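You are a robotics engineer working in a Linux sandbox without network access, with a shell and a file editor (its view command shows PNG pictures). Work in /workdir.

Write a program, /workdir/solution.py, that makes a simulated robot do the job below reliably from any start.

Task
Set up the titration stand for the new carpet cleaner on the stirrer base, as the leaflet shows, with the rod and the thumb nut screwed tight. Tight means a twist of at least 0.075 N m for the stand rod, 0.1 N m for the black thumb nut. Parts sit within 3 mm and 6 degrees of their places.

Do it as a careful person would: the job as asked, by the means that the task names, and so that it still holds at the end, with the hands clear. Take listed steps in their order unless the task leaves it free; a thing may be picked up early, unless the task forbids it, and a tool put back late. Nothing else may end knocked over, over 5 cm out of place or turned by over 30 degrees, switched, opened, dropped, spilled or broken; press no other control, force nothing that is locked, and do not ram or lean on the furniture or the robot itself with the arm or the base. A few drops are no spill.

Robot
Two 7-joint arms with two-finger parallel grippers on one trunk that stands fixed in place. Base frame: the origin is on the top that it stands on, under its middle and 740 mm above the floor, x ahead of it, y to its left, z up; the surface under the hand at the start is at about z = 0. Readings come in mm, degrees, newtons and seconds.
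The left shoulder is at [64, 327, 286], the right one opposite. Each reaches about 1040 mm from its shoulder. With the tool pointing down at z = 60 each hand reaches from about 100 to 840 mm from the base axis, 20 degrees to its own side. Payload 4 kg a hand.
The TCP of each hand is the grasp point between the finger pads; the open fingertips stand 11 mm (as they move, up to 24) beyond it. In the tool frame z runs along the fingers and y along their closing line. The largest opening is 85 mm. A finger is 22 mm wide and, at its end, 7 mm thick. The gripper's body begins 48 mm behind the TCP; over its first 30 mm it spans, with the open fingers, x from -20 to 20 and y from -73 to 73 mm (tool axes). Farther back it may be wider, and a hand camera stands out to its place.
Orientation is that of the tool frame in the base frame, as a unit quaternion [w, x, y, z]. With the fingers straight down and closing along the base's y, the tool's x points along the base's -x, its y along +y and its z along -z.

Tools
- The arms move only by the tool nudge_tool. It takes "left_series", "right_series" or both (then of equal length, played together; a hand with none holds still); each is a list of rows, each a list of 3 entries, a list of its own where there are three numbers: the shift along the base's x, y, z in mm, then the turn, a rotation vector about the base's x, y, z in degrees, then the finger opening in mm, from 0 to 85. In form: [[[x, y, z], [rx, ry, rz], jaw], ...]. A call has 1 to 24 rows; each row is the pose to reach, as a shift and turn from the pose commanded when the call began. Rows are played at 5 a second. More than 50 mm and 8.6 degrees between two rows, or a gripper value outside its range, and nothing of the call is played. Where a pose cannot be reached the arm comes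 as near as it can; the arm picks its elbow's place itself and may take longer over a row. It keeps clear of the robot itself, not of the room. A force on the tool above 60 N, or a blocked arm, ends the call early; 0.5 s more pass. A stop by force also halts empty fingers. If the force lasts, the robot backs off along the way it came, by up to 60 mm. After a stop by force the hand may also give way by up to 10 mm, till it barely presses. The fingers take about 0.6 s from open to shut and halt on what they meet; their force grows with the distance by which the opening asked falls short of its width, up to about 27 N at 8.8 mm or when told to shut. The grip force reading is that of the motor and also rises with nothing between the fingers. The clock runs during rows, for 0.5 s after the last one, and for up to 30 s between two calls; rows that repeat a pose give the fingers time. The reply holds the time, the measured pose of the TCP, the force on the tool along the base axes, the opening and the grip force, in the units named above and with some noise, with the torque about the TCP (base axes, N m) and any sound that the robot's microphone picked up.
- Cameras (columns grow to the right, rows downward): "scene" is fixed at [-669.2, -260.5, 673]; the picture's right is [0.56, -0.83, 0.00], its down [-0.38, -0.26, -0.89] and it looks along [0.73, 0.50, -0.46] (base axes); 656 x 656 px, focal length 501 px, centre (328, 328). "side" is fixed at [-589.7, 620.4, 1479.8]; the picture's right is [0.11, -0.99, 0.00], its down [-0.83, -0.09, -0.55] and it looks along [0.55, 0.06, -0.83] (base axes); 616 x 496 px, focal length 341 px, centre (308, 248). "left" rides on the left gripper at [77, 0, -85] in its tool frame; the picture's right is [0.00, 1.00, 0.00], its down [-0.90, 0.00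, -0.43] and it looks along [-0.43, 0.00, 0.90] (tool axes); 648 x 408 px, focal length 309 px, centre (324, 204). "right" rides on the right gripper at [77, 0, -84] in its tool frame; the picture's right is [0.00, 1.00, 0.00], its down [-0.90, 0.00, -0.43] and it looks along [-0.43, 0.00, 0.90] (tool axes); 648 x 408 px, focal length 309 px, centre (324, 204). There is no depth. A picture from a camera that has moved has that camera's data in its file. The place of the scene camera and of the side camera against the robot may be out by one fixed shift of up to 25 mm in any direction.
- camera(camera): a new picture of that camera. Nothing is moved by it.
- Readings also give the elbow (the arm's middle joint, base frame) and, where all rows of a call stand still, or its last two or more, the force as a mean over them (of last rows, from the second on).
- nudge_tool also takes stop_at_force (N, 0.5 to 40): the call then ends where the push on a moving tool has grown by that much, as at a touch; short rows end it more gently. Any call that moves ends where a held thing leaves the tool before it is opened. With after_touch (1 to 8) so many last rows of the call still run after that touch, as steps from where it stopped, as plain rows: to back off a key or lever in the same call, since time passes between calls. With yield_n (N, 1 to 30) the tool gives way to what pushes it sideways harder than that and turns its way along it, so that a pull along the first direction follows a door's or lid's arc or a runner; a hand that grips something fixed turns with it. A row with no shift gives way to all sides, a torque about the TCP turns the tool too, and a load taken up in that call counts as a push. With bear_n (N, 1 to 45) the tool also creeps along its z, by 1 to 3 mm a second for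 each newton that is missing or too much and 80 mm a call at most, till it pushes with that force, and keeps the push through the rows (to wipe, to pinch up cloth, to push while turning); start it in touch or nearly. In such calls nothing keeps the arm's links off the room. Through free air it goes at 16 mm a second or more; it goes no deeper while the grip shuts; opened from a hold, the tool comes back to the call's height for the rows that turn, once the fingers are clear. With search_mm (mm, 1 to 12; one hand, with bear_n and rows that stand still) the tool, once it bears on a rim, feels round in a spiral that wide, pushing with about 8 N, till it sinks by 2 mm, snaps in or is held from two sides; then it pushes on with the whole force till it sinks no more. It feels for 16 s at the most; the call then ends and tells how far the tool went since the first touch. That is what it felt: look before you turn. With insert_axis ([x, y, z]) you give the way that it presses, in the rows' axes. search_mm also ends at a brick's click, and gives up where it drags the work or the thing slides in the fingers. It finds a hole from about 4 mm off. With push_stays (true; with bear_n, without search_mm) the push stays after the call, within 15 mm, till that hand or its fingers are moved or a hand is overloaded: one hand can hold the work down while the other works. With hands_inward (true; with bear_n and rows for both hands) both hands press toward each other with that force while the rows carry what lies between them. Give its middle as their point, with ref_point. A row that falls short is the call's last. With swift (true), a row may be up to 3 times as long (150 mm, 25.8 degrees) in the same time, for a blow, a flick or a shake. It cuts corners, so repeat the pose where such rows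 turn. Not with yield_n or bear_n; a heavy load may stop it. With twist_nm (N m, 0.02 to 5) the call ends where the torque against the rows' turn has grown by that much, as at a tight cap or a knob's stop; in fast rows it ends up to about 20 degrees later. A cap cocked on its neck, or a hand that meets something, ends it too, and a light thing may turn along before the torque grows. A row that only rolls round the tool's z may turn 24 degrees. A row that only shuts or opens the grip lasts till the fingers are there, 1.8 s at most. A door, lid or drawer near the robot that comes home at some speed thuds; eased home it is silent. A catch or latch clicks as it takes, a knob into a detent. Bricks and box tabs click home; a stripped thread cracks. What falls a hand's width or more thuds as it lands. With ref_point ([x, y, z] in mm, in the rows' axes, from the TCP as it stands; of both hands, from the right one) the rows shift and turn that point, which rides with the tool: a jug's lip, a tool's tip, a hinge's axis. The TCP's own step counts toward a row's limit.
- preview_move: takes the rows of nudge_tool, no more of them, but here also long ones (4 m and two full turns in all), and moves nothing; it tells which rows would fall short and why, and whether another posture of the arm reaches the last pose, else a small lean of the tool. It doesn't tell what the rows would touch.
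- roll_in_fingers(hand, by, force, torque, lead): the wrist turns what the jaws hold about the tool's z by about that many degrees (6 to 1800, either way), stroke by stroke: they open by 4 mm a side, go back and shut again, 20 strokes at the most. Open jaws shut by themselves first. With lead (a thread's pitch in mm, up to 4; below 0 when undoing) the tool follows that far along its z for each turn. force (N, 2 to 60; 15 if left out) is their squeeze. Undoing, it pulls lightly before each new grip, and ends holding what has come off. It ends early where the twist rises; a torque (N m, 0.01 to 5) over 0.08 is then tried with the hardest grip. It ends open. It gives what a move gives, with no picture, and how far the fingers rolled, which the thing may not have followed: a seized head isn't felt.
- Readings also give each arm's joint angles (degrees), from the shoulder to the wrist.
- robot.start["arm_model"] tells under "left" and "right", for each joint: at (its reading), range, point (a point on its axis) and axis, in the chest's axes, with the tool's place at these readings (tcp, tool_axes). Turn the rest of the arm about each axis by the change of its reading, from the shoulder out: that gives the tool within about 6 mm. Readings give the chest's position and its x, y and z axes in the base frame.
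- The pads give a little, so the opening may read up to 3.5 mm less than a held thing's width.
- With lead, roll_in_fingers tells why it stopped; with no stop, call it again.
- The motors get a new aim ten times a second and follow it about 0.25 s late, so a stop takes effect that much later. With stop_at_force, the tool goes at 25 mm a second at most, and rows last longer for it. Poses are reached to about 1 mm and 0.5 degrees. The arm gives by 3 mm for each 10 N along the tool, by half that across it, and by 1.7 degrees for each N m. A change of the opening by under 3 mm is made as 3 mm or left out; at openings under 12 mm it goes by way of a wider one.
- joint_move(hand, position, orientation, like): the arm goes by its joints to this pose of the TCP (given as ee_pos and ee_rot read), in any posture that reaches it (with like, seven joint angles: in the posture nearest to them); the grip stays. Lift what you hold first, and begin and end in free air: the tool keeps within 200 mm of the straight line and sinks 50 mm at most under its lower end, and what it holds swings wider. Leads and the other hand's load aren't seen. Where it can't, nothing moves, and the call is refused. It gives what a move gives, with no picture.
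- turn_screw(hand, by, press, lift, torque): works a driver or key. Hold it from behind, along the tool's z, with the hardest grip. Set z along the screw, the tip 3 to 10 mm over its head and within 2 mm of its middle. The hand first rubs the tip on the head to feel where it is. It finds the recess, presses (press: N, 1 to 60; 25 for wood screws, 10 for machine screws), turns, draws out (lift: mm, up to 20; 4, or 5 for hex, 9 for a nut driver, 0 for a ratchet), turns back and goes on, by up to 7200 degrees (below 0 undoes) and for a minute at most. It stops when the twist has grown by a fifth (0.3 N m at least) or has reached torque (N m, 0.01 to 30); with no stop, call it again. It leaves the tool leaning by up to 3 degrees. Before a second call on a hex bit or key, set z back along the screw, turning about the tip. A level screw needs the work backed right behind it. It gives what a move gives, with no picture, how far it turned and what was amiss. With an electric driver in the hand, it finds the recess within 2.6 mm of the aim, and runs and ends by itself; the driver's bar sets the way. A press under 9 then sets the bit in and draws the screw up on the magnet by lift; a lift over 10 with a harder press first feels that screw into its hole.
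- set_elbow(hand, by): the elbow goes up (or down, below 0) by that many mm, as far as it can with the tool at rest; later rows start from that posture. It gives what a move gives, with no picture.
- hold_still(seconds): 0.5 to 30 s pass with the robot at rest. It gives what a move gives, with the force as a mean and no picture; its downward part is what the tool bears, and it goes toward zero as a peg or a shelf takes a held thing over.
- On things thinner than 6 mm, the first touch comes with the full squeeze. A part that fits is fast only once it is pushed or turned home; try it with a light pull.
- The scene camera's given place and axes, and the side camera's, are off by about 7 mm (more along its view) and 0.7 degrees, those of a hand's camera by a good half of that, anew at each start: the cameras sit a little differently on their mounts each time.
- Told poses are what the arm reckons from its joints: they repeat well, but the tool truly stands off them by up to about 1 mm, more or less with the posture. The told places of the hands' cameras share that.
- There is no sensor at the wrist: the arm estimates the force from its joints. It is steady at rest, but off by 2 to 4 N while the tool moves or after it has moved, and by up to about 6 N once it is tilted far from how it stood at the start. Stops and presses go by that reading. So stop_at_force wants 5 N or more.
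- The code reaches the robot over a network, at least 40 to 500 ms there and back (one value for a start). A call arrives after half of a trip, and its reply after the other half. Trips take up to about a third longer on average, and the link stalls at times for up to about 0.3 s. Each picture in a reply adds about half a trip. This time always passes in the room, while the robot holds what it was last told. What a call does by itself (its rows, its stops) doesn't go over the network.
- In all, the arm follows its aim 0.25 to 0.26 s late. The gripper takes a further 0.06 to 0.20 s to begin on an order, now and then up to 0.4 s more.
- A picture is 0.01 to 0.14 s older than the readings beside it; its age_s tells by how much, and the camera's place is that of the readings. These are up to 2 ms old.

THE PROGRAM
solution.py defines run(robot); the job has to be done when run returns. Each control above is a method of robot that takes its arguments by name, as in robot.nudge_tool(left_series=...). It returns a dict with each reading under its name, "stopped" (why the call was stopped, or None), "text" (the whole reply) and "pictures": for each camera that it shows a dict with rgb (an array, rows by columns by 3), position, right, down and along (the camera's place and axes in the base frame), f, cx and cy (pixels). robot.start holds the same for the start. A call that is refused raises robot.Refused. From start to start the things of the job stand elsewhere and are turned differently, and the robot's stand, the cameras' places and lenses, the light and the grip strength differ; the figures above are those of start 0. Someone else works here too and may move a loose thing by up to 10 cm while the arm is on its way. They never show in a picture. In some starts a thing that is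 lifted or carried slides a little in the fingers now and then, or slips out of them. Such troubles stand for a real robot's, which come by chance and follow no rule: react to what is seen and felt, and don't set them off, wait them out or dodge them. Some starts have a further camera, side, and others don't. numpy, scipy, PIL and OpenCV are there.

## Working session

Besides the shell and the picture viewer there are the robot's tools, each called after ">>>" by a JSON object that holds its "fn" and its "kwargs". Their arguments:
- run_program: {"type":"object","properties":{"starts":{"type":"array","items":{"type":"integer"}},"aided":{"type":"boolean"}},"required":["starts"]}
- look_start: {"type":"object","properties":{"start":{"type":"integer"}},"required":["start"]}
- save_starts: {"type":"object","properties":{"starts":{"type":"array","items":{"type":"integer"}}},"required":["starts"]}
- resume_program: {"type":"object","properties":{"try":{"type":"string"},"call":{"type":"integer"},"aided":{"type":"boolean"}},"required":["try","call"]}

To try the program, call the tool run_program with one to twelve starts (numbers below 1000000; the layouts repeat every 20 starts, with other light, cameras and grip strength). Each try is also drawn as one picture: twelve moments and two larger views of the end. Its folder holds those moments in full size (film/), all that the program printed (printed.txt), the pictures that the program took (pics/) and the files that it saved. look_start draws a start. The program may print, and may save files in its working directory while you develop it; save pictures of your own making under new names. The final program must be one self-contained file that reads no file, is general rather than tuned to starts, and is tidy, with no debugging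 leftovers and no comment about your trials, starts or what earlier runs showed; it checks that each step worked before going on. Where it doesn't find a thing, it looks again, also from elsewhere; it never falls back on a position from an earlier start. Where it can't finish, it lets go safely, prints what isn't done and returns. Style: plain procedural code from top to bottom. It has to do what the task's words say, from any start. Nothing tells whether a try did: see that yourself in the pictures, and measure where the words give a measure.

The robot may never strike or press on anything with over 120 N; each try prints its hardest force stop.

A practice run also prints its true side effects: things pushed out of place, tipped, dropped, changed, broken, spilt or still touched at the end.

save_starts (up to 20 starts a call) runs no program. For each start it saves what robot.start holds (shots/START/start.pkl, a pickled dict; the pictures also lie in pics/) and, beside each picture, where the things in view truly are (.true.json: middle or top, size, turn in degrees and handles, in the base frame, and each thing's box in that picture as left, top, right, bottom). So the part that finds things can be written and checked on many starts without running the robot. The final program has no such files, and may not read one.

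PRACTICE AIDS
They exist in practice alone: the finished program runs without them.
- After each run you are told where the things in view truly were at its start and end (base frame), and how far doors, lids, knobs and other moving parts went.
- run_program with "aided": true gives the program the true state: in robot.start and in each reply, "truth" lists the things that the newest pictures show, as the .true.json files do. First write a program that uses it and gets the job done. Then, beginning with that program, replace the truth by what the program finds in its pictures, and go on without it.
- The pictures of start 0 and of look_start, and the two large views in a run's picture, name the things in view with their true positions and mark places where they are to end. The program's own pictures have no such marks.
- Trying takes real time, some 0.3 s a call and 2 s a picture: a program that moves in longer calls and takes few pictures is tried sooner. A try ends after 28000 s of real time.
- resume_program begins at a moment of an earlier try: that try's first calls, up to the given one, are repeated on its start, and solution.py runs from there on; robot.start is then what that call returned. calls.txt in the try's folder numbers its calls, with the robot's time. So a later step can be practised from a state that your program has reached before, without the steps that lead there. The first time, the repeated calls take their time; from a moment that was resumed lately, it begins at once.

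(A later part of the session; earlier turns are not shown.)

```bash
cd /workdir; cat dev/src/30_body.py dev/src/40_move.py
```

```text
# ---------------------------------------------------------------- the robot's body

SHOULDER = {"left": np.array([60.0, 330.0, 286.0]), "right": np.array([60.0, -330.0, 286.0])}
SIGNS = {"left": np.array([-1, 1, 1, 1, 1, 1, 1]), "right": np.array([1, 1, -1, 1, -1, 1, -1])}
UPPER_ARM, FOREARM, WRIST = 420.8, 314.4, 309.5
LOWEST = np.array([-175, -126, -175, 2, -175, -117, -175])
HIGHEST = np.array([175, 126, 175, 145, 175, 117, 175])
SWIVELS = np.array([0.0, -15, 15, -30, 30, -50, 50])
DOWN = turn(1, 180.0)
CAMERA = np.array([77.0, 0.0, -85.0])

TABLE = [box(4000, 4000, -100, 0)]
TRUNK = [cylinder(50.5, 0, 46), box(68, 68, 46, 88, corner=8), box(204, 54, 88, 105, x=-28, corner=7),
         link([0, 0, 110], [-165, 0, 840], 20), cylinder(70, 820, 1200, x=-160)]
TRUNK += [cylinder(52, 0, 340, *SHOULDER[hand][:2]) for hand in HANDS]
PALM = np.array(
    [(x, y, -60, 12) for x in (-8, 8) for y in (-26, -9, 9, 26)]
    + [(0, y, -84, 24) for y in (-30, 0, 30)]
    + [(0, 0, -z, 40) for z in (120, 150, 185, 225, 265)]
    + [(-45, y, -z, 14) for y in (-6, 6) for z in (96, 111)]
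    + [(x, y, -z, 12) for x in (73, 90) for y in (-6, 6) for z in (94, 107)] + [(55, 0, -120, 18)]
    + [(x, y, -155, 18) for x in (42, 66) for y in (-29, 0, 29)], float)


def finger_reach(opening):
    """How far the fingertips stand beyond the TCP."""
    return np.sqrt(57.15 ** 2 - (opening / 2 - 5.5) ** 2) - 32.85


def fingers(opening):
    """Balls that fill both fingers with their linkages, in the tool's frame."""
    tip, inner = finger_reach(opening), opening / 2
    balls = [(x, inner + 3.5, tip - back, 3.5) for x in (-7.5, 0, 7.5) for back in (3.5, 10, 17)]
    balls += [(x, inner + 6, tip - back, 6) for x in (-6, 6) for back in (25, 34)]
    for share in np.linspace(0, 1, 4):
        y, z = (1 - share) * np.array([inner + 21, tip - 52]) + share * np.array([56 + opening / 12, -72])
        balls += [(-9, y, z, 10), (9, y, z, 10)]
    return np.vstack([balls, np.array(balls) * [1, -1, 1, 1]])


def forward(hand, joints):
    """Elbow, wrist and tool pose for joint angles (one set or many)."""
    angles = np.moveaxis(np.asarray(joints, float) * SIGNS[hand], -1, 0)
    elbow = at(*SHOULDER[hand]) @ turn(2, angles[0]) @ turn(1, angles[1]) @ turn(2, angles[2]) @ at(z=UPPER_ARM)
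    wrist = elbow @ turn(1, angles[3]) @ at(z=FOREARM)
    tool = wrist @ turn(2, angles[4]) @ turn(1, angles[5]) @ turn(2, angles[6]) @ at(z=WRIST, yaw=180)
    return elbow[..., :3, 3], wrist[..., :3, 3], tool


def zyz_angles(frames):
    first = np.arctan2(frames[..., 1, 2], frames[..., 0, 2])
    second = np.arccos(np.clip(frames[..., 2, 2], -1, 1))
    third = np.arctan2(frames[..., 2, 1], -frames[..., 2, 0])
    return np.degrees(np.stack([first, second, third], -1))


def postures(hand, poses, swivels=SWIVELS):
    """Joint angles for tool poses, for each swivel of the elbow away from straight up."""
    poses = poses[..., None, :, :]
    wrist = poses[..., :3, 3] - WRIST * poses[..., :3, 2] - SHOULDER[hand]
    span = np.linalg.norm(wrist, axis=-1, keepdims=True)
    along = wrist / span
    above = unit(UP - along * along[..., 2:])
    swivel = np.radians(swivels)[:, None] + 1e-4
    out = above * np.cos(swivel) + np.cross(along, above) * np.sin(swivel)
    cosine = np.clip((UPPER_ARM ** 2 + span ** 2 - FOREARM ** 2) / (2 * UPPER_ARM * span), -1, 1)
    upper = along * cosine + out * np.sqrt(1 - cosine ** 2)
    lower = unit(wrist - UPPER_ARM * upper)
    hinge = np.cross(out, along)
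    shoulder = zyz_angles(np.stack([np.cross(hinge, upper), hinge, upper], -1))
    shoulder = np.where(np.abs(shoulder[..., 2:]) > 90, wrapped(shoulder * [1, -1, 1] + 180 * np.array([1, 0, 1])), shoulder)
    bend = np.degrees(np.arccos(np.clip((upper * lower).sum(-1, keepdims=True), -1, 1)))
    forearm = np.stack([np.cross(hinge, lower), hinge, lower], -2)
    return np.concatenate([shoulder, bend, zyz_angles(forearm @ poses[..., :3, :3] * [-1, -1, 1])], -1) * SIGNS[hand]


def arm_gap(hand, joints, balls, solids):
    """Least gap from the arm's links to the solids, and from the hand to its own upper arm."""
    elbow, wrist, tool = forward(hand, joints)
    upper = SHOULDER[hand] + (elbow - SHOULDER[hand])[..., None, :] * np.linspace(0.45, 1, 5)[:, None]
    lower = elbow[..., None, :] + (wrist - elbow)[..., None, :] * np.linspace(0.2, 1, 5)[:, None]
    gap = distance(np.concatenate([upper, lower], -2), solids, 200.0).min(-1) - 58
    points = apply(tool, balls[:, :3]) - SHOULDER[hand]
    axis = unit(elbow - SHOULDER[hand])[..., None, :]
    points = points - axis * np.clip((points * axis).sum(-1, keepdims=True), 0, UPPER_ARM)
    return np.minimum(gap, (np.linalg.norm(points, axis=-1) - balls[:, 3]).min(-1) - 55)


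def posture_costs(hand, poses, solids):
    """How awkward each posture is: near a limit, elbow swung out, or close to something."""
    joints = postures(hand, poses)
    room = np.minimum(joints - LOWEST, HIGHEST - joints) - [5, 5, 5, 0, 5, 5, 12]
    room[..., 3] = np.minimum(joints[..., 3] - 18, 143 - joints[..., 3])
    cost = np.exp(-np.maximum(room, 0) / 7).sum(-1) * 2 + (SWIVELS / 35) ** 2 + (joints[..., 6] / 220) ** 2
    usable = room.min(-1) > 0
    if usable.any():
        gap = arm_gap(hand, joints[usable], PALM[::2], solids)
        cost[usable] += np.where(gap > 12, 3 * np.exp(-np.maximum(gap, 0) / 35), np.inf)
    return joints, np.where(usable, cost, np.inf)


def other(hand):
    return HANDS[hand == "left"]


def arm_solids(hand, joints):
    elbow, wrist, tool = forward(hand, joints)
    return [link(SHOULDER[hand], elbow + 45 * unit(elbow - SHOULDER[hand]), 58),
            link(elbow, wrist + 45 * unit(wrist - elbow), 55)] + placed(
        tool, [cylinder(50, -WRIST, -100), box(160, 150, -175, -45, x=22), box(44, 150, -45, 25)])


def obstacles(without=()):
    """The solids of the trunk, the bounds of the work space and everything on the table."""
    solids = list(TRUNK)
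    if "stand" in world:
        solids += placed(world["stand"], BOUNDS)
    for name, pose in world.items():
        if name not in without:
            solids += placed(pose, SHAPES[name])
    return solids


# ---------------------------------------------------------------- moving

CLUTTER = 85.0      # no loose part stands higher than this


def measured(hand):
    readings = state["readings"]
    w, x, y, z = readings[hand + "_ee_rot"]
    pose = at(*(readings[hand + "_ee_pos"] + state[hand]["shift"]))
    pose[:3, :3] = Rotation.from_quat([x, y, z, w]).as_matrix()
    return pose


def joints_of(hand):
    return np.array(state["readings"][hand + "_joint angles"])


def opening_of(hand):
    return state["readings"][hand + "_opening"]


def check_arrival(hand, goal):
    off, askew = apart(measured(hand), goal)
    if state["readings"]["stopped"] or off > 4 or askew > 3:
        state[hand]["aim"] = measured(hand)
        note("  arrival", hand, off, askew, state["readings"]["stopped"], state["readings"]["text"][:400])  # dev
        raise Trouble(f"the {hand} hand did not get where it was sent")
    state[hand]["aim"] = goal


def slide(hand, goal, jaw=None, step=40.0, hold=0, force=None):
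    """Move in a straight line. With a force the move ends at a touch; tells whether it did."""
    arm = state[hand]
    arm["jaw"] = arm["jaw"] if jaw is None else float(jaw)
    shift, twist = step_between(arm["aim"], goal)
    count = int(np.ceil(max(np.linalg.norm(shift) / step, np.linalg.norm(twist) / 8.4, 1)))
    if count + hold > 24:
        part_way = arm["aim"] @ offset(np.r_[shift @ arm["aim"][:3, :3], twist @ arm["aim"][:3, :3]] * 20 / count)
        return slide(hand, part_way, step=step * 1.001, force=force) or slide(hand, goal, None, step, hold, force)
    shares = list(np.arange(1, count + 1) / count) + [1.0] * hold
    rows = [[(shift * share).tolist(), (twist * share).tolist(), arm["jaw"]] for share in shares]
    options = {} if force is None else {"stop_at_force": force}
    state["readings"] = state["robot"].nudge_tool(**{hand + "_series": rows}, **options)
    left = (goal[:3, 3] - measured(hand)[:3, 3]) @ unit(shift)
    if force is not None and (state["readings"]["stopped"] or left > 3):
        arm["aim"] = at(*(-left * unit(shift))) @ goal if state["readings"]["stopped"] else goal
        if apart(arm["aim"], measured(hand))[0] > 1.2 and state["readings"]["stopped"]:
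            arm["aim"] = measured(hand)
        return True
    check_arrival(hand, goal)
    return False


def rise(hand, height, step=25.0):
    slide(hand, raised(state[hand]["aim"], height), step=step)


def set_jaw(hand, opening, hold=1):
    slide(hand, state[hand]["aim"], jaw=opening, hold=hold)


def hand_balls(hand):
    """Balls that fill the hand and what it holds, in the tool's frame."""
    balls = [PALM, fingers(max(opening_of(hand), 0))]
    if state[hand]["load"]:
        name, pose = state[hand]["load"]
        balls.append(balls_of(placed(pose, SHAPES[name])))
    return np.vstack(balls)


def surroundings(hand):
    return obstacles() + arm_solids(other(hand), joints_of(other(hand)))


def is_free(hand, start, end, balls, solids, needs):
    """Whether the arm stays clear on the direct way between two postures.

    Near each end the gaps may be as small as they are there; they must grow with the distance.
    """
    corners = apply(forward(hand, np.linspace(start, end, 9))[2], [[0, 0, 100], [100, 0, -90]])
    length = np.linalg.norm(np.diff(corners, axis=0), axis=-1).max(-1).sum()
    joints = np.linspace(start, end, int(length / 14) + 2)
    gaps = gaps_at(hand, joints, balls, solids)
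    way = np.linspace(0, length, len(joints))[:, None] * 0.1
    return np.all(gaps >= np.minimum(needs[2], np.minimum(needs[0] + way, needs[1] + way[::-1]) - 3))


def gaps_at(hand, joints, balls, solids):
    """For each posture: the hand's gap to the solids, the arm's, and the hand's height over the clutter."""
    tools = forward(hand, joints)[2]
    lowest = (apply(tools, balls[:, :3])[..., 2] - balls[:, 3]).min(-1)
    return np.stack([clearance(tools, balls, solids), arm_gap(hand, joints, PALM[::2], solids),
                     lowest - state["clutter"]], -1)


def route(hand, target, margin):
    """Postures that lead to the target posture through free air, or None."""
    solids, balls = surroundings(hand), hand_balls(hand)
    nodes = np.array([joints_of(hand), target])
    wanted = np.array([margin, margin, 15.0])
    vias = []
    for joints in nodes:
        tool = forward(hand, joints)[2]
        inward = unit((SHOULDER[hand] - tool[:3, 3]) * [1, 1, 0])
        vias += [at(*(inward * back + UP * up)) @ tool for up, back in ((60, 0), (140, 0), (230, 0), (140, 120), (260, 120))]
        facing = at(*SHOULDER[hand][:2], 0, np.degrees(np.arctan2(-inward[1], -inward[0])))
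        roll = np.clip(joints[6] * SIGNS[hand][6], -150, 150)
        vias += [facing @ at(out, 0, up, 180) @ DOWN @ turn(2, roll) for out, up in ((250, 440), (340, 510))]
    joints, costs = posture_costs(hand, np.array(vias), solids)
    vias = joints[np.arange(len(vias)), costs.argmin(-1)][np.isfinite(costs.min(-1))]
    if len(vias):
        nodes = np.vstack([nodes, vias[np.all(gaps_at(hand, vias, balls, solids) > 0.6 * wanted, axis=-1)]])
    gaps = gaps_at(hand, nodes, balls, solids)
    effort = np.linalg.norm((nodes[:, None] - nodes) * [1, 1, 0.6, 1, 0.4, 0.4, 0.3], axis=-1) + 20 * (1 - np.eye(len(nodes)))
    queue, reached = [(0.0, 0.0, [0])], set()
    while queue:
        _, spent, path = heapq.heappop(queue)
        here = path[-1]
        if here in reached or (here and not is_free(
                hand, nodes[path[-2]], nodes[here], balls, solids, (gaps[path[-2]], gaps[here], wanted))):
            continue
        if here == 1:
            return nodes[path]
        reached.add(here)
        for onward in set(range(len(nodes))) - reached:
            total = spent + effort[here, onward]
            heapq.heappush(queue, (total + effort[onward, 1], total, path + [onward]))
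    return None


def swing(hand, start, end, goal):
    """Go by the joints, in halves where the tool would stray far from the straight line."""
    points = forward(hand, np.linspace(start, end, 9))[2][:, :3, 3]
    stray = np.linalg.norm(points - np.linspace(points[0], points[-1], 9), axis=1).max()
    if stray > 130 or points[:, 2].min() < points[[0, -1], 2].min() - 25:
        middle = (start + end) / 2
        swing(hand, start, middle, forward(hand, middle)[2])
        swing(hand, middle, end, goal)
        return
    x, y, z, w = Rotation.from_matrix(goal[:3, :3]).as_quat().tolist()
    try:
        state["readings"] = state["robot"].joint_move(
            hand=hand, position=(goal[:3, 3] - state[hand]["shift"]).tolist(), orientation=[w, x, y, z], like=end.tolist())
    except state["robot"].Refused as refusal:
        raise Trouble(f"the {hand} arm cannot move there: {refusal}") from None
    check_arrival(hand, goal)


def travel(hand, goal, swivel=None):
    """Bring the tool to a pose through free air."""
    if swivel is None:
        joints, costs = posture_costs(hand, goal[None], surroundings(hand))
        if not np.isfinite(costs.min()):
            raise Trouble(f"a place is out of the {hand} hand's reach")
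        swivel = SWIVELS[costs.argmin()]
    for margin in (30.0, 18.0, 10.0):
        path = route(hand, postures(hand, goal, np.array([swivel]))[0], margin)
        if path is not None:
            break
    else:
        raise Trouble(f"the {hand} arm finds no free way")
    for i in range(1, len(path)):
        swing(hand, path[i - 1], path[i], goal if i == len(path) - 1 else forward(hand, path[i])[2])


def near_shoulder(hand, bearing, out, up, lean=0.0, roll=0.0):
    """A tool pose on a bearing from the shoulder; unrolled, the camera is on the far side."""
    return at(*SHOULDER[hand][:2], 0, bearing) @ at(out, 0, up) @ turn(1, -lean) @ turn(2, 180 + roll) @ DOWN


def bearing_to(hand, pose):
    x, y = pose[:2, 3] - SHOULDER[hand][:2]
    return np.degrees(np.arctan2(y, x))


def rest_pose(hand):
    """Where a hand waits: swung outward from the stand, as far as the wall allows."""
    outward = 1 if hand == "left" else -1
    for away in range(0, 140, 5):
        pose = near_shoulder(hand, bearing_to(hand, world["stand"]) + outward * away, 270, 400)
        if (np.linalg.inv(world["stand"]) @ pose)[1, 3] > ROOM_BEHIND - 150:
            break
    return pose


def park(hand):
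    pose = rest_pose(hand)
    if np.linalg.norm(measured(hand)[:3, 3] - pose[:3, 3]) > 30:
        travel(hand, pose, 0.0)


def draw_in(hand):
    """Lift the hand and bring it close to its shoulder."""
    rise(hand, max(0.0, 380 - state[hand]["aim"][2, 3]))
    close = state[hand]["aim"].copy()
    close[:3, 3] = near_shoulder(hand, bearing_to(hand, close), 250, 400)[:3, 3]
    slide(hand, close)
```

```bash
cd /workdir; cat dev/src/50_plan.py dev/src/55_looks.py dev/src/60_sight.py
```

```text
# ---------------------------------------------------------------- choosing grips

TILTS = np.array([0.0] + [side * tilt for tilt in (6, 12, 18, 24, 36, 48, 60, 72, 84) for side in (1, -1)])
YAWS = np.arange(0.0, 360, 15)
BAR_DROP = 40.0     # the fingers reach no deeper into the beaker


def grip_on(width, point, yaw, tilt, pose=np.eye(4)):
    """The tool's pose in a part's frame, drawn back far enough for the fingertips to clear what the part rests on."""
    grip = at(0, *point, yaw) @ turn(1, -tilt) @ DOWN
    across, sideways, along, level = np.abs((pose @ grip)[2] - [0, 0, 0, 0.0 if is_lying(pose) else pose[2, 3]])
    depth = (level - 1.8 - 11 * across - (width / 2 + 12) * sideways) / max(along, 0.1)
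    return grip @ at(z=np.clip(depth, 16 * sideways - 3, 12) - finger_reach(width))


def free_height(name, pose, solids):
    """How far a part must be over this pose to be clear of everything on its way up."""
    heights = np.arange(20.0, 320, 5)
    gaps = clearance(np.array([raised(pose, h) for h in heights]), balls_of(SHAPES[name]), solids)
    tight = np.nonzero(gaps < 6)[0]
    return max(40.0, heights[tight[-1]] + 16) if len(tight) else 40.0


def stroke_costs(poses, width, opening, height, solids, own):
    """For each hand, the cost of each tool pose with the straight way up from it, and the best swivel."""
    jaws = np.vstack([fingers(width), fingers(opening)])
    from_above = (np.abs(poses[..., 2, 1]) < 0.55) & (poses[..., 2, 2] < 0) & (clearance(poses, jaws, TABLE) > 1)
    gap = np.where(from_above, clearance(poses, PALM, TABLE + own), 0)
    for level in np.arange(0, height + 12, 12):
        free = gap > 1.5
        if free.any():
            gap[free] = np.minimum(gap[free], clearance(raised(poses[free], level), np.vstack([PALM, jaws]), solids))
    free = gap > 1.5
    costs, swivels = {}, {}
    for hand in HANDS:
        costs[hand], swivels[hand] = np.full(gap.shape, np.inf), np.zeros(gap.shape)
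        if free.any():
            around = solids + arm_solids(other(hand), postures(other(hand), rest_pose(other(hand)))[0])
            low_joints, low = posture_costs(hand, poses[free], around)
            high_joints, high = posture_costs(hand, raised(poses[free], height), around)
            cost = np.where(np.abs(high_joints - low_joints)[..., 4:].max(-1) < 60, (low + high) / 2, np.inf)
            costs[hand][free] = cost.min(-1) + 10 * np.exp(-gap[free] / 4) + np.exp(-gap[free] / 15)
            for pose in [pose for user, pose in mishaps if user == hand]:
                costs[hand] += 3 * np.exp(-(((poses - pose)[..., :3, :] / [0.6, 0.6, 0.6, 40]) ** 2).sum((-1, -2)))
            swivels[hand][free] = SWIVELS[cost.argmin(-1)]
    return costs, swivels


def plan_move(name, goal, same, without=None):
    """Choose the hand and the grip with which a part goes from where it is to the goal, or give None."""
    part, start, solids = PARTS[name], world[name], obstacles(without=[name, without])
    yaws, points = np.array(part.get("closing", YAWS), float), [(part["width"], point) for point in part["grips"]]
    if is_lying(start):
        yaws = YAWS + np.round(np.degrees(np.arctan2(start[2, 1], start[2, 0])))
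        points = [(width, (0, z)) for width, z in part["lying"]]
    turned = (yaws[None, :] - yaws[:, None]) % 360
    allowed = np.where(np.isin(turned, same), 0, np.inf) if same else 0
    top = apply(start, balls_of(part["solids"])[:, :3])[:, 2].max() + 12
    leaning = (TILTS / (11 if name == "stir bar" else 46)) ** 2 + (TILTS != 0) * 0.5
    best = dict(cost=np.inf)
    for rank, (width, point) in enumerate(points):
        grip_level = apply(start, [0, *point])[2]
        above = max(top + 45, CLUTTER + 30) - grip_level
        lift = max(free_height(name, start, solids), above, CLUTTER + 15 - start[2, 3])
        hover = max(free_height(name, goal, solids), height_of(name) - point[1] + 45, CLUTTER + 15 - goal[2, 3])
        grips = np.array([[grip_on(width, point, yaw, tilt, start) for yaw in yaws] for tilt in TILTS])
        puts = stroke_costs(goal @ grips, width, width + 8, hover, solids, placed(goal, part["solids"]))
        for spare, penalty in ((18, 1.5 * rank), (8, 1.5 * rank + 2)):
            if best["cost"] < penalty + 3:
                continue
            picks = stroke_costs(start @ grips, width, width + spare, lift, solids, placed(start, part["solids"]))
            slant = (np.degrees(np.arccos(-(start @ grips)[..., 2, 2].clip(-1, 1))) / 28) ** 2
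            slant += 12 * np.abs((start @ grips)[..., 2, 1]) + leaning[:, None] * (not is_lying(goal)) + penalty
            for hand in HANDS:
                total = (picks[0][hand] + slant)[:, :, None] + puts[0][hand][:, None, :] + allowed
                t, i, j = np.unravel_index(total.argmin(), total.shape)
                if total[t, i, j] < best["cost"]:
                    best = dict(cost=total[t, i, j], hand=hand, grip=grips[t, i], turn=turned[i, j], width=width,
                                opening=width + spare, low=top + 15 - grip_level, above=above, lift=lift,
                                hover=hover, swivels=(picks[1][hand][t, i], puts[1][hand][t, j]))
                    best.update(tilt=TILTS[t], point=point)  # dev
    return best if np.isfinite(best["cost"]) else None


def plan_to_seat(name, without=None):
    goal = raised(seat_of(name), BAR_DROP if name == "stir bar" else 0)
    return plan_move(name, goal, PARTS[name].get("same"), without)


def free_places(name):
    """Places on the table beside the stand with room all round, the roomiest first."""
    places = np.array([world["stand"] @ at(x, y) for x in range(-400, 251, 50) for y in range(-200, 151, 50)])
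    room = np.minimum(distance(places[:, :3, 3] + 30 * UP, obstacles(without=[name]), 130.0),
                      distance(places[:, :3, 3] + 150 * UP, obstacles(without=[name]), 130.0))
    far = np.linalg.norm(places[:, :2, 3] - world["stand"][:2, 3], axis=1)
    return places[np.argsort(far / 12 - room)[:6]]


def resting_places(name):
    """Where a part can be set down for a while: upright in its slot or on the table, else lying as it does."""
    places = free_places(name)
    upright = [world["rack"] @ PARTS[name]["slot"]] if "slot" in PARTS[name] else list(places)
    centred = at(*-middle_of(name)[:2]) @ world[name]
    return upright + [at(*place[:3, 3], yaw) @ centred for place in places[:4] for yaw in (0, 60, -60) if is_lying(centred)]


def plan_making_way(name):
    """With no grip that leads to the seat: a move of the part itself, or of a neighbour, to another place."""
    loose = {name} | {thing for thing in LOOSE if thing not in seated}
    for mover in sorted(loose, key=lambda thing: apart(world[thing], world[name])[0])[:4]:
        if mover == name or plan_to_seat(name, without=mover):
            for place in resting_places(mover):
                plan = apart(place, world[mover])[0] > 20 and plan_move(mover, place, (0,) if is_lying(place) else None)
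                if plan:
                    return mover, plan, place
    raise Trouble(f"no grip on the {name} was found")


# ---------------------------------------------------------------- how the things look

def rim(solid, level=1):
    """The closed line round a solid's top (level 1) or bottom (level -1)."""
    pose, half, corner, _ = solid
    angles = np.radians(np.arange(2.5, 363, 5))
    out = np.c_[np.cos(angles), np.sin(angles)]
    return apply(pose, np.c_[np.sign(out) * (half[:2] - corner) + out * corner, np.full(len(out), level * half[2])])


def circle(radius, z, x=0.0, y=0.0):
    return rim(cylinder(radius, z, z, x, y))


def row(x, y, z, count=8):
    """Points on a line; each coordinate is one value or a pair for the two ends."""
    return np.stack([np.linspace(*np.resize(value, 2), count) for value in (x, y, z)], -1)


def arc(radius, z, first, last, bulge=0.0):
    """Points on an arc round the z axis, which may bulge out into a spout on the x axis."""
    angles = np.arange(first, last + 1, 2.5)
    radius = radius + bulge * np.clip(1 - np.abs(angles) / 21, 0, 1)
    return np.c_[radius * np.cos(np.radians(angles)), radius * np.sin(np.radians(angles)), np.full(len(angles), z)]


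# Brightness, red over green and blue over green (logarithms, against the table's), and how far each may stray.
COLOURS = {
    "table": ((0, 0, 0), (0.6, 0.1, 0.08)),
    "white": ((0.85, 0.18, 0.07), (0.35, 0.14, 0.18)),
    "grey": ((0.35, 0.16, 0.13), (0.3, 0.1, 0.1)),
    "plain": ((0.3, 0.17, 0.07), (1.5, 0.2, 0.2)),
    "dark": ((-0.65, 0.19, 0.11), (0.65, 0.11, 0.12)),
    "red": ((-0.1, 0.95, -0.07), (0.7, 0.42, 0.3)),
    "orange": ((0, 0.75, -0.65), (0.7, 0.3, 0.35)),
    "yellow": ((0.4, 0.3, -0.85), (0.6, 0.25, 0.55)),
    "green": ((0.1, -0.62, -0.4), (0.7, 0.4, 0.28)),
    "blue": ((0, -0.19, 0.33), (0.7, 0.18, 0.17)),
    "navy": ((-0.3, 0.1, 0.65), (0.7, 0.2, 0.35)),
}


def vial_look(colour):
    return dict(spots=[(colour, 1, circle(7, 66)), (colour, -0.5, circle(17, 66))], fallen=(90, colour, 55, 64),
                mark=[("plain", weight, np.vstack([arc(12.5, z, first, last) for z in (23, 25.5, 28, 30.5, 33)]))
                      for weight, first, last in ((-1, -175, -162.5), (1, -157.5, -145), (1, -35, -22.5), (-1, -17.5, -5))])


# For each thing: spots where a colour is expected (weight above 0) or ruled out (below 0), all points of
# a spot at one height; edges besides those of its solids; and solids, where it looks unlike its shape.
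# A round part may have a mark, spots that tell how it is turned about its axis; fallen gives the angle
# at which it lies on the table, and a colour with the stretch of the axis that has it.
LOOKS = {
    "stand": dict(
        spots=[("white", 0.25, rim(box(140, 170, DECK, DECK, corner=70))), ("dark", 0.25, circle(32.3, 57, y=RING_Y)),
               ("yellow", 0.3, circle(15.3, 60, CUP_X, CUP_Y)), ("green", 0.3, circle(15.3, 60, -CUP_X, CUP_Y))],
        solids=[box(159.3, 189.1, 4.3, 44.1), cylinder(35, 46, 57, y=RING_Y, wall=5.4), cylinder(2.95, 46, 148.8, y=29.1),
                cylinder(17.35, 46, 60.8, CUP_X, CUP_Y, wall=4.1), cylinder(17.35, 46, 60.8, -CUP_X, CUP_Y, wall=4.1)],
        lines=[circle(29.6, 57, y=RING_Y), circle(13.2, 60.8, CUP_X, CUP_Y), circle(13.2, 60.8, -CUP_X, CUP_Y)]),
    "rack": dict(
        spots=[("grey", 0.25, row((-120, 120), y, RACK_TOP, 16)) for y in (-15, 15)]
        + [("blue", 0.25, circle(12, 120)), ("navy", 0.2, circle(4, 115, 50)), ("orange", 0.2, circle(3, 115, 100))],
        solids=[box(260, 40, 86, RACK_TOP), RACK[1]]),
    "leaflet": dict(
        spots=[("white", 0.5, row((-205, 205), 11, 10)), ("white", -0.4, row((-205, 205), -4, 10))]
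        + [("white", weight, row(x, (25, 45), 50)) for x, weight in ((-218, -0.2), (-202, 0.25), (202, 0.25), (218, -0.2))],
        solids=[], lines=list(apply(turn(0, -27.0), [row(-210, 0, (0, 297)), row(210, 0, (0, 297)), row((-210, 210), 0, 0)]))),
    "stand rod": dict(
        spots=[("table", weight, circle(radius, z)) for z in (30, 150) for weight, radius in ((-0.5, 3), (0.6, 14))],
        fallen=(90, "plain", 5, 150)),
    "long red spacer": dict(
        spots=[("red", 0.7, circle(9.3, 81)), ("red", 0.3, circle(4, 40)), ("red", -0.5, circle(17, 81))],
        lines=[circle(6.6, 81.3)], fallen=(90, "red", 5, 76)),
    "beaker": dict(
        spots=[("glint", 1, circle(29.9, 80)), ("glint", 0.5, circle(26, 2)),
               ("glint", -0.6, circle(37, 80)), ("glint", -0.6, circle(23, 80))],
        solids=[], lines=[arc(29.9, 80.3, -180, 180, 4.7), circle(26.1, 2)], fallen=(88, "plain", 5, 76),
        mark=[("glint", 1, arc(29.9, 80.3, -12.5, 12.5, 4.7)), ("glint", -1, arc(29.9, 80.3, -12.5, 12.5))]),
    "stir bar": dict(
        spots=[("white", 1, row((-11, 11), 0, 5)), ("white", -1, rim(box(42, 19, 5, 5, corner=9.5)))],
        solids=[], lines=[np.c_[[15.2, 9.5, -9.5, -15.2, -15.2, -9.5, 9.5, 15.2, 15.2],
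                                [0.9, 2.8, 2.8, 0.9, -0.9, -2.8, -2.8, -0.9, 0.9], np.full(9, 4.0)]]),
    "electrode head": dict(
        spots=[("white", 1, rim(box(50, 127, 20, 20))), ("white", -0.6, rim(box(70, 147, 20, 20))),
               ("white", -0.15, circle(3, 20, 0, 51.6)), ("white", -0.15, circle(7.5, 20, -14.3, -47))],
        lines=[circle(radius, 20.3, x, y) for radius, x, y in (
            (6.4, 0, 51.6), (3.3, 0, 10.5), (7.8, 0, -20.5), (10.1, -14.3, -47), (6.3, 15.6, -47.55))]),
    "temperature probe": dict(fallen=(90, "orange", 86, 116)),
    "pH electrode": dict(fallen=(88, "navy", 89, 119)),
    "short black spacer": dict(
        spots=[("dark", 0.7, circle(8, 49)), ("dark", 0.3, circle(6, 15)), ("dark", -0.7, circle(16.5, 49))],
        lines=[circle(6.6, 49)], fallen=(90, "dark", 5, 44)),
    "burette": dict(fallen=(92, "green", 40, 52), mark=[("green", 1, row(0, (10, 17), 44.5)), ("green", -1, row(0, (21, 24), 44.5))]),
    "burette arm": dict(
        spots=[("white", 1, rim(box(23, 95, 12, 12))), ("white", -0.6, rim(box(40, 112, 12, 12))),
               ("white", -0.2, circle(3, 12, 0, 36)), ("white", -0.2, circle(3, 12, 0, -36))],
        lines=[circle(7.35, 12, 0, 36), circle(7.35, 12, 0, -36)]),
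    "thumb nut": dict(
        spots=[("dark", 1, circle(11, 20)), ("dark", -0.8, circle(20, 20))],
        solids=[cylinder(14.9, 6, 20.2), cylinder(10.5, 0, 6)], lines=[circle(3.5, 20.2)], fallen=(90, "dark", 4, 16)),
    "funnel": dict(
        solids=[cylinder(18.2, 38.6, 48.1), cylinder(3, 0, 18)], lines=[circle(16.5, 48.1)], fallen=(67, "blue", 15, 42)),
    "yellow vial": vial_look("yellow"),
    "green vial": vial_look("green"),
}
# The parts whose outline does not show how they are turned about their axis.
ROUND = [name for name, part in PARTS.items() if "same" not in part] + VIALS
MOUNT_FREEDOM = (3, 3, 5, 0.4, 0.4, 0.4)
FLAT = (8, 8, 0, 0, 0, 8)
WIDE, NARROW = (9, 6, 4, 2.5, 1.5), (4, 3, 2, 1.5)
SURE = 0.3


# ---------------------------------------------------------------- fitting outlines to pictures

def spaced(line, pitch):
    """Evenly spaced points on a polyline, with its direction at each (x, y, z, dx, dy, dz)."""
    run = np.r_[0, np.cumsum(np.linalg.norm(np.diff(line, axis=0), axis=1))]
    count = int(np.clip(run[-1] / pitch + 0.37, 4, 100))
    before, after = (np.stack([np.interp((np.arange(count) + share) * run[-1] / count, run, axis) for axis in line.T], -1)
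                     for share in (0.49, 0.51))
    return np.c_[(before + after) / 2, unit(after - before)]


def outline(name, eye):
    """Points on the edges of a thing that can show to an eye, in the thing's frame."""
    look = LOOKS[name]
    lines = list(look.get("lines", []))
    for solid in look.get("solids", SHAPES[name]):
        top, bottom = rim(solid), rim(solid, -1)
        sideways = np.cross(solid[0][:3, 2], solid[0][:3, 3] - eye)
        spread = unit(top - eye) @ sideways
        lines += [top, bottom] + [np.array([top[i], bottom[i]]) for i in (spread.argmin(), spread.argmax())]
    return np.vstack([spaced(line, min(2.0, np.ptp(line, axis=0).max() / 5)) for line in lines])


def take_picture(hand):
    """A picture from a hand's camera, once the arm has settled."""
    state["readings"] = state["robot"].hold_still(seconds=0.5)
    state["last"] = state["robot"].camera(camera=hand); keep(hand); return view_of(hand, state["last"]["pictures"][hand])  # dev
    return view_of(hand, state["robot"].camera(camera=hand)["pictures"][hand])


def view_of(hand, picture):
    pose = at(*picture["position"])
    pose[:3, :3] = Rotation.from_matrix(np.array([picture["right"], picture["down"], picture["along"]]).T).as_matrix()
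    tool = measured(hand)
    balls = np.vstack([PALM[:11], fingers(max(opening_of(hand), 0))])
    screens = arm_solids(hand, joints_of(hand))[:2] + arm_solids(other(hand), joints_of(other(hand)))
    return dict(hand=hand, pose=pose, tool=tool, focal=picture["f"], centre=np.array([picture["cx"], picture["cy"]]) - 0.5,
                image=cv2.GaussianBlur(picture["rgb"].astype(np.float32), (0, 0), 0.7),
                balls=np.c_[apply(tool, balls[:, :3]), balls[:, 3]], screens=screens)


def camera_pose(view, mount=None):
    """Where a picture was taken from. The mount is how far the camera sits off its told place."""
    arm = state[view["hand"]]
    return at(*arm["shift"]) @ view["pose"] @ offset(arm["mount"] if mount is None else mount)


def project(view, points, mount=None):
    local = apply(np.linalg.inv(camera_pose(view, mount)), points)
    return view["centre"] + view["focal"] * local[..., :2] / np.maximum(local[..., 2:], 1e-3)


def sample(image, pixels):
    """The picture's values at a two-dimensional array of pixels."""
    return cv2.remap(image, pixels.astype(np.float32), None, cv2.INTER_LINEAR, borderMode=cv2.BORDER_REPLICATE)


def in_sight(view, points, solids):
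    """Which points lie in the picture and are hidden neither by the solids nor by the robot."""
    eye = camera_pose(view)[:3, 3]
    seen = np.all(np.abs(project(view, points) - view["centre"]) < view["centre"] - 4, axis=-1)
    rays = eye - points
    gaps = view["balls"][:, :3] - eye
    along = np.clip(-unit(rays) @ gaps.T, 0, np.linalg.norm(rays, axis=1, keepdims=True) - 4)
    aside = (gaps ** 2).sum(-1) + along ** 2 + 2 * along * (unit(rays) @ gaps.T)
    seen &= np.all(aside > (view["balls"][:, 3] + 2.5) ** 2, axis=1)
    for solid in solids + view["screens"]:
        pose, half = solid[:2]
        start, way = (points - pose[:3, 3]) @ pose[:3, :3], rays @ pose[:3, :3] + 1e-9
        ends = (-half - start) / way, (half - start) / way
        enter, leave = np.minimum(*ends).max(1).clip(0), np.maximum(*ends).min(1).clip(None, 1)
        hit = seen & (enter < leave)
        if hit.any():
            passing = points[hit] + rays[hit] * np.linspace(enter[hit], leave[hit], 11)[..., None]
            seen[hit] = distance(passing, [solid]).min(0) > -0.25
    return seen


def screens_for(name):
    """The solids that can hide a thing: glass does not."""
    return obstacles(without=[name, "beaker"])


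def find_edges(view, pixels, normals, reach, line_width):
    """Where the picture has an edge (or a bright line) along each normal, and how marked it is."""
    lag = 2 if line_width is None else int(round(2 * line_width))
    steps = np.arange(-int(2 * reach) - 1 - lag, int(2 * reach) + 2 + lag) / 2
    along = normals[:, None, ::-1] * [1, -1]
    profile = sum(sample(view["image"], pixels[:, None] + normals[:, None] * steps[:, None] + along * side)
                  for side in (-1, 0, 1)) / 3
    before, middle, after = profile[:, :-2 * lag], profile[:, lag:-lag], profile[:, 2 * lag:]
    if line_width is None:
        strength = np.linalg.norm(after - before, axis=-1)
    else:
        strength = (middle - (before + after) / 2 - np.abs(after - before) / 4).mean(-1) * 2
    steps = steps[lag + 1:-lag - 1]
    before, middle, after = strength[:, :-2], strength[:, 1:-1], strength[:, 2:]
    peaks = np.where((middle >= before) & (middle > after), middle.clip(0), 0)
    best = np.arange(len(pixels)), (np.sqrt(peaks) * np.exp(-0.5 * (steps / reach) ** 2)).argmax(1)
    fine = (before - after)[best] / np.minimum((before + after - 2 * middle)[best], -1e-6) / 4
    return steps[best[1]] + fine.clip(-0.25, 0.25), peaks[best] / (2.5 + 0.05 * profile.mean((1, 2)))


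def level_frame(name, pose):
    """A level frame in a thing: its own if it stands, one along its axis if it lies."""
    if not is_lying(pose):
        return np.eye(4)
    return np.linalg.inv(pose) @ at(*apply(pose, [0, 0, height_of(name) / 2]), np.degrees(np.arctan2(pose[1, 2], pose[0, 2])))


def fit(name, pose, views, freedom, reaches=WIDE, about=None, calibrate=False):
    """Move a thing until its outline lies on the pictures' edges.

    The freedom tells how far it may be off along and about the axes of a frame in the thing; the
    reaches, in pixels, how far edges are sought in each round. Gives the pose and the share of the
    visible outline that the pictures bear out (nan if it is hidden). Calibrating fits the mount too.
    """
    solids, about = screens_for(name), level_frame(name, pose) if about is None else about
    arm = state[views[0]["hand"]]
    spread = np.r_[freedom, MOUNT_FREEDOM if calibrate else []]
    spread[5] *= name not in ROUND or is_lying(about)
    change = np.r_[np.zeros(6), arm["mount"] if calibrate else []]
    free = np.nonzero(spread)[0]

    def pose_for(trial):
        return pose @ about @ offset(trial) @ np.linalg.inv(about)

    def pixels_of(view, points, trial):
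        return project(view, apply(pose_for(trial), points), trial[6:] if calibrate else None)

    for reach in reaches:
        now, rows, misses, weights = pose_for(change), [], [], []
        for view in views:
            eye = apply(np.linalg.inv(now), camera_pose(view)[:3, 3])
            points = outline(name, eye)
            own = [] if name == "beaker" else placed(now, LOOKS[name].get("solids", SHAPES[name]))
            points = points[in_sight(view, apply(now, points[:, :3]), solids + own)]
            if len(points) < 16:
                continue
            pixels = pixels_of(view, points[:, :3], change)
            normals = unit(pixels_of(view, points[:, :3] + 0.1 * points[:, 3:], change) - pixels)[:, ::-1] * [1, -1]
            width = 1.5 + view["focal"] / np.linalg.norm(eye - [0, 0, 60]) if name == "beaker" else None
            miss, strength = find_edges(view, pixels, normals, reach, width)
            rows.append(np.stack([((pixels_of(view, points[:, :3], change + 0.01 * step) - pixels) * normals).sum(1) / 0.01
                                  for step in np.eye(len(change))[free]], -1))
            misses.append(miss)
            weights.append(np.clip(strength - 0.7, 0, 1))
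        if not rows:
            return pose, np.nan
        rows, misses, weights = np.vstack(rows), np.concatenate(misses), np.concatenate(weights)
        step = np.zeros(len(free))
        for _ in range(8):
            trust = weights / (1 + ((misses - rows @ step) / (reach / 4)) ** 2)
            step = np.linalg.solve(rows.T * trust @ rows + np.diag(spread[free] ** -2.0),
                                   rows.T * trust @ misses - change[free] / spread[free] ** 2)
        change[free] += step
        if calibrate:
            arm["mount"] = change[6:].copy()
    state["res"] = misses - rows @ step, weights  # dev
    return pose_for(change), np.sum(weights * (np.abs(misses - rows @ step) < 1.2)) / (len(weights) + 8)
```

```bash
cd /workdir; cat dev/src/65_search.py dev/src/70_survey.py
```

```text
# ---------------------------------------------------------------- searching pictures

def likeness(view, colour):
    """How much each pixel looks like a colour, from 0 to 1. A glint is a thin bright line."""
    logs = np.log(view["image"] + 6)
    tints = cv2.transform(logs, np.array([[1 / 3, 1 / 3, 1 / 3], [1, -1, 0], [0, -1, 1]]))
    if colour == "glint":
        ground = cv2.morphologyEx(tints[..., 0], cv2.MORPH_OPEN, np.ones((7, 7)))
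        return np.clip((tints[..., 0] - ground - 0.03) / 0.13, 0, 1)
    few = tints[::4, ::4].reshape(-1, 3)
    greenish = few[np.argsort(np.abs(few[:, 1] + few[:, 2] + 0.33))[:max(300, np.sum(np.abs(few[:, 1] + few[:, 2] + 0.33) < 0.12))]]
    middle, stray = np.array(COLOURS[colour])
    away = cv2.transform(tints, np.c_[np.diag(1 / stray), -(np.median(greenish, 0) + middle) / stray])
    return np.exp(-cv2.transform(away * away, np.ones((1, 3))) ** 2)


def evidence(views, colour, points, weights):
    """How much the pictures show a colour at an array of points, with a weight for each picture and point."""
    total = sum(weight * sample(likeness(view, colour), project(view, points))
                for view, weight in zip(views, weights) if weight.any())
    return total / (sum(weights) + 0.1)


def candidates(name, spots, views, centre, reach, count):
    """The places on the table, within reach of a point, where the pictures' colours suit a thing's spots best."""
    cell = 2.5 if name in PARTS else 4.0
    size = max(np.abs(points[:, :2]).max() for _, _, points in spots)
    steps = np.arange(-reach - size, reach + size, cell)
    grid = np.stack(np.meshgrid(steps + centre[0], steps + centre[1], [0.0]), -1)[:, :, 0]
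    coarse, solids = grid[2::4, 2::4] + spots[0][2][0] * UP, screens_for(name)
    weights = [cv2.resize(in_sight(view, coarse.reshape(-1, 3), solids).reshape(coarse.shape[:2]).astype(np.float32),
                          grid.shape[:2]) for view in views]
    if not any(weight.any() for weight in weights):
        return []
    unseen = 0.1 / (sum(weights) + 0.1)
    maps = [weight * (evidence(views, colour, grid + points[0] * UP, weights) + unseen * (weight < 0))
            for colour, weight, points in spots]
    marks = [spaced(points, max(cell, size / 6))[:, :3] for _, _, points in spots]
    is_round = all(np.ptp(np.linalg.norm(points[:, :2], axis=1)) < 0.1 for _, _, points in spots)
    best, best_yaw = np.full(grid.shape[:2], -1.0), np.zeros(grid.shape[:2])
    for yaw in np.arange(0, 360, 360 if is_round else min(15, 250 / size)):
        score = np.zeros(grid.shape[:2], np.float32)
        for values, points in zip(maps, marks):
            shifts = np.rint(apply(turn(2, yaw), points) / cell).astype(int)
            score += sum(np.roll(values, (-y, -x), (0, 1)) for x, y, _ in shifts) / len(shifts)
        best_yaw[score > best] = yaw
        best = np.maximum(best, score)
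    best[np.abs(grid - centre)[..., :2].max(-1) > reach] = -1
    found = []
    for _ in range(count):
        peak = np.unravel_index(best.argmax(), best.shape)
        found.append((best[peak], at(*grid[peak], best_yaw[peak])))
        best[np.linalg.norm(grid - grid[peak], axis=-1) < 15] = -1
    return found


def turned_to_mark(name, pose, views):
    """A round part's pose, turned about its axis to where the pictures show its spout, tap or label."""
    turns, score = turn(2, np.arange(0.0, 360, 1.25)), 0
    solids = screens_for(name) + ([] if name == "beaker" else placed(pose, [solid for solid in SHAPES[name] if solid[2]]))
    for colour, weight, mark in LOOKS[name]["mark"]:
        ring, index = np.unique(apply(turns, mark).round(2).reshape(-1, 3), axis=0, return_inverse=True)
        points, onward = apply(pose, ring), apply(pose @ turn(2, 5.0), ring)
        weights = [in_sight(view, points, solids) * ((project(view, onward) - project(view, points)) ** 2).sum(-1)
                   for view in views]
        score = score + weight * evidence(views, colour, points[None], weights)[0, index.reshape(len(turns), -1)].mean(1)
    return pose @ turns[score.argmax()]


def on_table(name, pose):
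    """The pose, raised or lowered until the part rests on the table."""
    body = [solid for solid in SHAPES[name] if solid[2]] or SHAPES[name]
    rims = np.vstack([rim(solid, level) for solid in body for level in (1, -1)])
    return raised(pose, -apply(pose, rims)[:, 2].min())


def fallen_look(name):
    """A round part's pose as it lies along the x axis, and the spots that it then shows."""
    lean, colour, first, last = LOOKS[name]["fallen"]
    length, width = height_of(name), 2 * max(solid[2] for solid in SHAPES[name])
    rest = on_table(name, turn(1, lean) @ at(z=-length / 2))
    level = apply(rest, [0, 0, length / 2])[2]
    return rest, [(colour, 0.5, row((first - length / 2, last - length / 2), 0, level)),
                  ("table", -0.5, row((3 - length / 2, length / 2 - 3), 0, level)),
                  ("table", 0.6, rim(box(length + 14, width + 14, level, level)))]


def find(name, views, centre, reach, fallen=False):
    """Search the pictures for a thing on the table, and note its pose. Tells whether it was found."""
    rests = [(np.eye(4), LOOKS[name]["spots"])] if "spots" in LOOKS[name] else []
    best = SURE
    for rest, spots in rests + ([fallen_look(name)] if fallen and "fallen" in LOOKS[name] else []):
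        for score, place in candidates(name, spots, views, centre * [1, 1, 0], reach, 3):
            for pose in [place @ rest, place @ turn(2, 180.0) @ rest][:(1 + is_lying(rest)) * (score > best)]:
                pose, support = fit(name, pose, views, FLAT)
                if "mark" in LOOKS[name]:
                    pose = turned_to_mark(name, pose, views)
                if is_lying(rest):
                    pose = on_table(name, fit(name, pose, views, (2, 2, 1.5, 0, 2, 2), NARROW)[0])
                pose, support = fit(name, pose, views, FLAT, NARROW)
                note("    find", name, "lying" * bool(is_lying(rest)), "%.2f %.2f" % (score, support), miss(name, pose))  # dev
                if score * support > best:
                    best, world[name] = score * support, pose
    return best > SURE


# ---------------------------------------------------------------- looking round

# Bearings and distances from each shoulder, from which the hand cameras cover the table.
FAN = {"left": [(-15, 290), (15, 290), (45, 290), (30, 580), (7, 580), (-16, 580), (-40, 580), (-72, 330)],
       "right": [(-20, 330), (10, 330), (40, 330), (75, 250), (55, 540), (25, 580)]}
AHEAD = np.array([400.0, 100.0, 0.0])
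# Loose parts in the order of the search: those that are found rule out places for the less marked ones.
LOOSE = ["electrode head", "burette arm", "long red spacer", "yellow vial", "green vial", "short black spacer",
         "thumb nut", "beaker", "stir bar"]


def look_from(hand, pose):
    """A list with the picture from a tool pose; it is empty where the hand cannot safely get there."""
    if clearance(pose, hand_balls(hand), surroundings(hand)) < 30:
        return []
    try:
        travel(hand, pose)
    except Trouble:
        return []
    return [take_picture(hand)]


def look_at(hand, target, span, elevation, roll):
    """Look at a point from a distance; from farther or lower where the hand cannot get there.

    With no roll, the camera looks away from the shoulder.
    """
    for lower in (0, 20):
        facing = at(*target, bearing_to(hand, at(*target)) + 180 + roll) @ turn(1, elevation - lower - 64.5) @ DOWN
        for back in (span, span + 50, span + 100):
            views = look_from(hand, facing @ at(*(back * np.array([0.43, 0, -0.903]) - CAMERA)))
            if views:
                return views
    return []


def look_round(target, span, elevation, count):
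    """Pictures of a point from several sides, by the nearer hand as far as it gets there."""
    views = []
    for hand in sorted(HANDS, key=lambda hand: abs(np.linalg.norm(target - SHOULDER[hand]) - 480)):
        for roll in (-135, -45, 45, 135, 90, 0, -90):
            if len(views) < count and not state[hand]["load"]:
                park(other(hand))
                views += look_at(hand, target, span, elevation, roll)
    return views


def sweep_table(swing_by=0.0, lean=25.0):
    views = []
    for hand in HANDS:
        park(other(hand))
        for bearing, out in FAN[hand]:
            views += look_from(hand, near_shoulder(hand, bearing + swing_by, out, 350 if out > 500 else 380, lean))
    return views


def find_stand():
    views = []
    for hand, bearing, out in (("left", -45, 290), ("left", -20, 290), ("left", -60, 400), ("right", 40, 330)):
        views += look_from(hand, near_shoulder(hand, bearing, out, 380, 25))
        if views and find("stand", views[-1:], AHEAD, 500):
            return views
    raise Trouble("the stirrer base was not found")


def calibrate(views):
    """Fit each camera's mount to its pictures of the stand, and make both arms agree on the stand's place."""
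    fitted = {}
    for hand in HANDS:
        own = [view for view in views if view["hand"] == hand]
        if own:
            pose, support = fit("stand", world["stand"], own, (8, 8, 0.5, 0, 0, 8), (14, 10, 7, 5, 3, 2, 1.5, 1.5),
                                calibrate=True)
            note("calibrate", hand, len(own), "%.2f" % support, miss("stand", pose), state[hand]["mount"])  # dev
            if support > 0.5:
                fitted[hand] = pose
            else:
                state[hand]["mount"] = np.zeros(6)
    if fitted:
        mean = np.mean(list(fitted.values()), axis=0)
        world["stand"] = at(*mean[:2, 3], 0, heading(mean))
    for hand, pose in fitted.items():
        change = world["stand"][:3, 3] - pose[:3, 3]
        state[hand]["shift"] = state[hand]["shift"] + change
        state[hand]["aim"] = at(*change) @ state[hand]["aim"]
    return len(fitted) == 2


def find_all(names, views, fallen=False):
    """Find things all over the table, with more pictures from elsewhere where some are missing."""
    for swing_by, lean in ((12, 10), (-10, 35), (None, None)):
        names = [name for name in names if not find(name, views, apply(world["stand"], [-100, 0, 0]), 520, fallen)]
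        if not names:
            return
        if lean:
            views += sweep_table(swing_by, lean)
    raise Trouble("not found: " + ", ".join(names))


def find_furniture(views):
    find_all(["rack", "leaflet"], views)
    for name, part in PARTS.items():
        if "slot" in part:
            world[name] = world["rack"] @ part["slot"]
    state["clutter"] = CLUTTER


def survey():
    for hand in HANDS:
        draw_in(hand)
    views = find_stand() + sweep_table()
    calibrate(views)
    find_furniture(views)
    close_views = []
    for hand in HANDS[::-1]:
        park(other(hand))
        for roll, elevation, span in ((-135, 70, 270), (-70, 60, 270), (0, 88, 250), (0, 55, 270), (70, 60, 270), (135, 70, 270)):
            close_views += look_at(hand, apply(world["stand"], [0, 0, DECK]), span, elevation, roll)
    if not calibrate(views + close_views):
        raise Trouble("the stirrer base could not be measured")
    find_furniture(views)
    find_all(LOOSE, views)


def recognise(name, pose, views, freedom=FLAT):
    """Whether the pictures show a thing at about this pose; if so, note where it is exactly."""
    pose, support = fit(name, pose, views, freedom)
    note("    recognise", name, "%.2f" % support, miss(name, pose))  # dev
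    seen = support > (0.36 if name == "beaker" else 0.52)
    if seen:
        world[name] = pose
    return seen


def is_near(name, views, reach):
    """Whether the pictures show a thing in its seat or slot, or on the table, near where it is thought to be."""
    if world[name][2, 3] > 3 and not is_lying(world[name]):
        if name == "stir bar" and any(shows_bar_in_beaker(view) for view in views):
            return True
        if name != "stir bar" and recognise(name, world[name], views):
            if "mark" in LOOKS[name]:
                world[name] = turned_to_mark(name, world[name], views)
            return True
    return find(name, views, middle_of(name), reach, fallen=True)


def look_closely(name):
    """Look at a thing from all round, to be sure of how it lies and how it is turned. False if it is not there."""
    views = look_round(middle_of(name), 240, 58, 4)
    return not views or is_near(name, views, 25)


def look_for(name):
    """Find a thing that is not where it was thought to be: first close by, then all over the table."""
    stand, views = world["stand"], look_round(middle_of(name), 360, 72, 4)
    if not (views and is_near(name, views, 230) and look_closely(name)):
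        find_all([name], sweep_table(), fallen=True)
        if not look_closely(name):
            raise Trouble(f"the {name} was not found")
    for part in seated:
        world[part] = world["stand"] @ np.linalg.inv(stand) @ world[part]


def lose(name):
    lost.append(name)
    raise Trouble(f"the {name} is not where it was")


def check_surroundings(name, view):
    """Make sure that a part and its neighbours are still where the grip was planned for."""
    before = world[name]
    for thing in LOOSE:
        if thing != name and thing not in seated and apart(world[thing], before)[0] < 150:
            if fit(thing, world[thing], [view], FLAT)[1] < 0.2:
                lose(thing)
    if not recognise(name, before, [view]):
        lose(name)
    if max(apart(world[name], before)) > 5:
        raise Trouble(f"the {name} has shifted")


def check_stand(view):
    """Measure the stand afresh from where the hand is; what is on it goes along."""
    before = world["stand"]
    pose, support = fit("stand", before, [view], (1, 1, 0, 0, 0, 0.5), NARROW)
    note("    stand %.2f" % support, (np.linalg.inv(before) @ pose)[:2, 3], "%.2f" % heading(np.linalg.inv(before) @ pose))  # dev
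    if support < 0.2:
        lose("stand")
    if support > 0.45:
        for name in ["stand"] + seated:
            world[name] = pose @ np.linalg.inv(before) @ world[name]
    if "electrode head" in seated:
        recognise("electrode head", world["electrode head"], [view], (0.5, 0.5, 0, 0, 0, 0.5))
```

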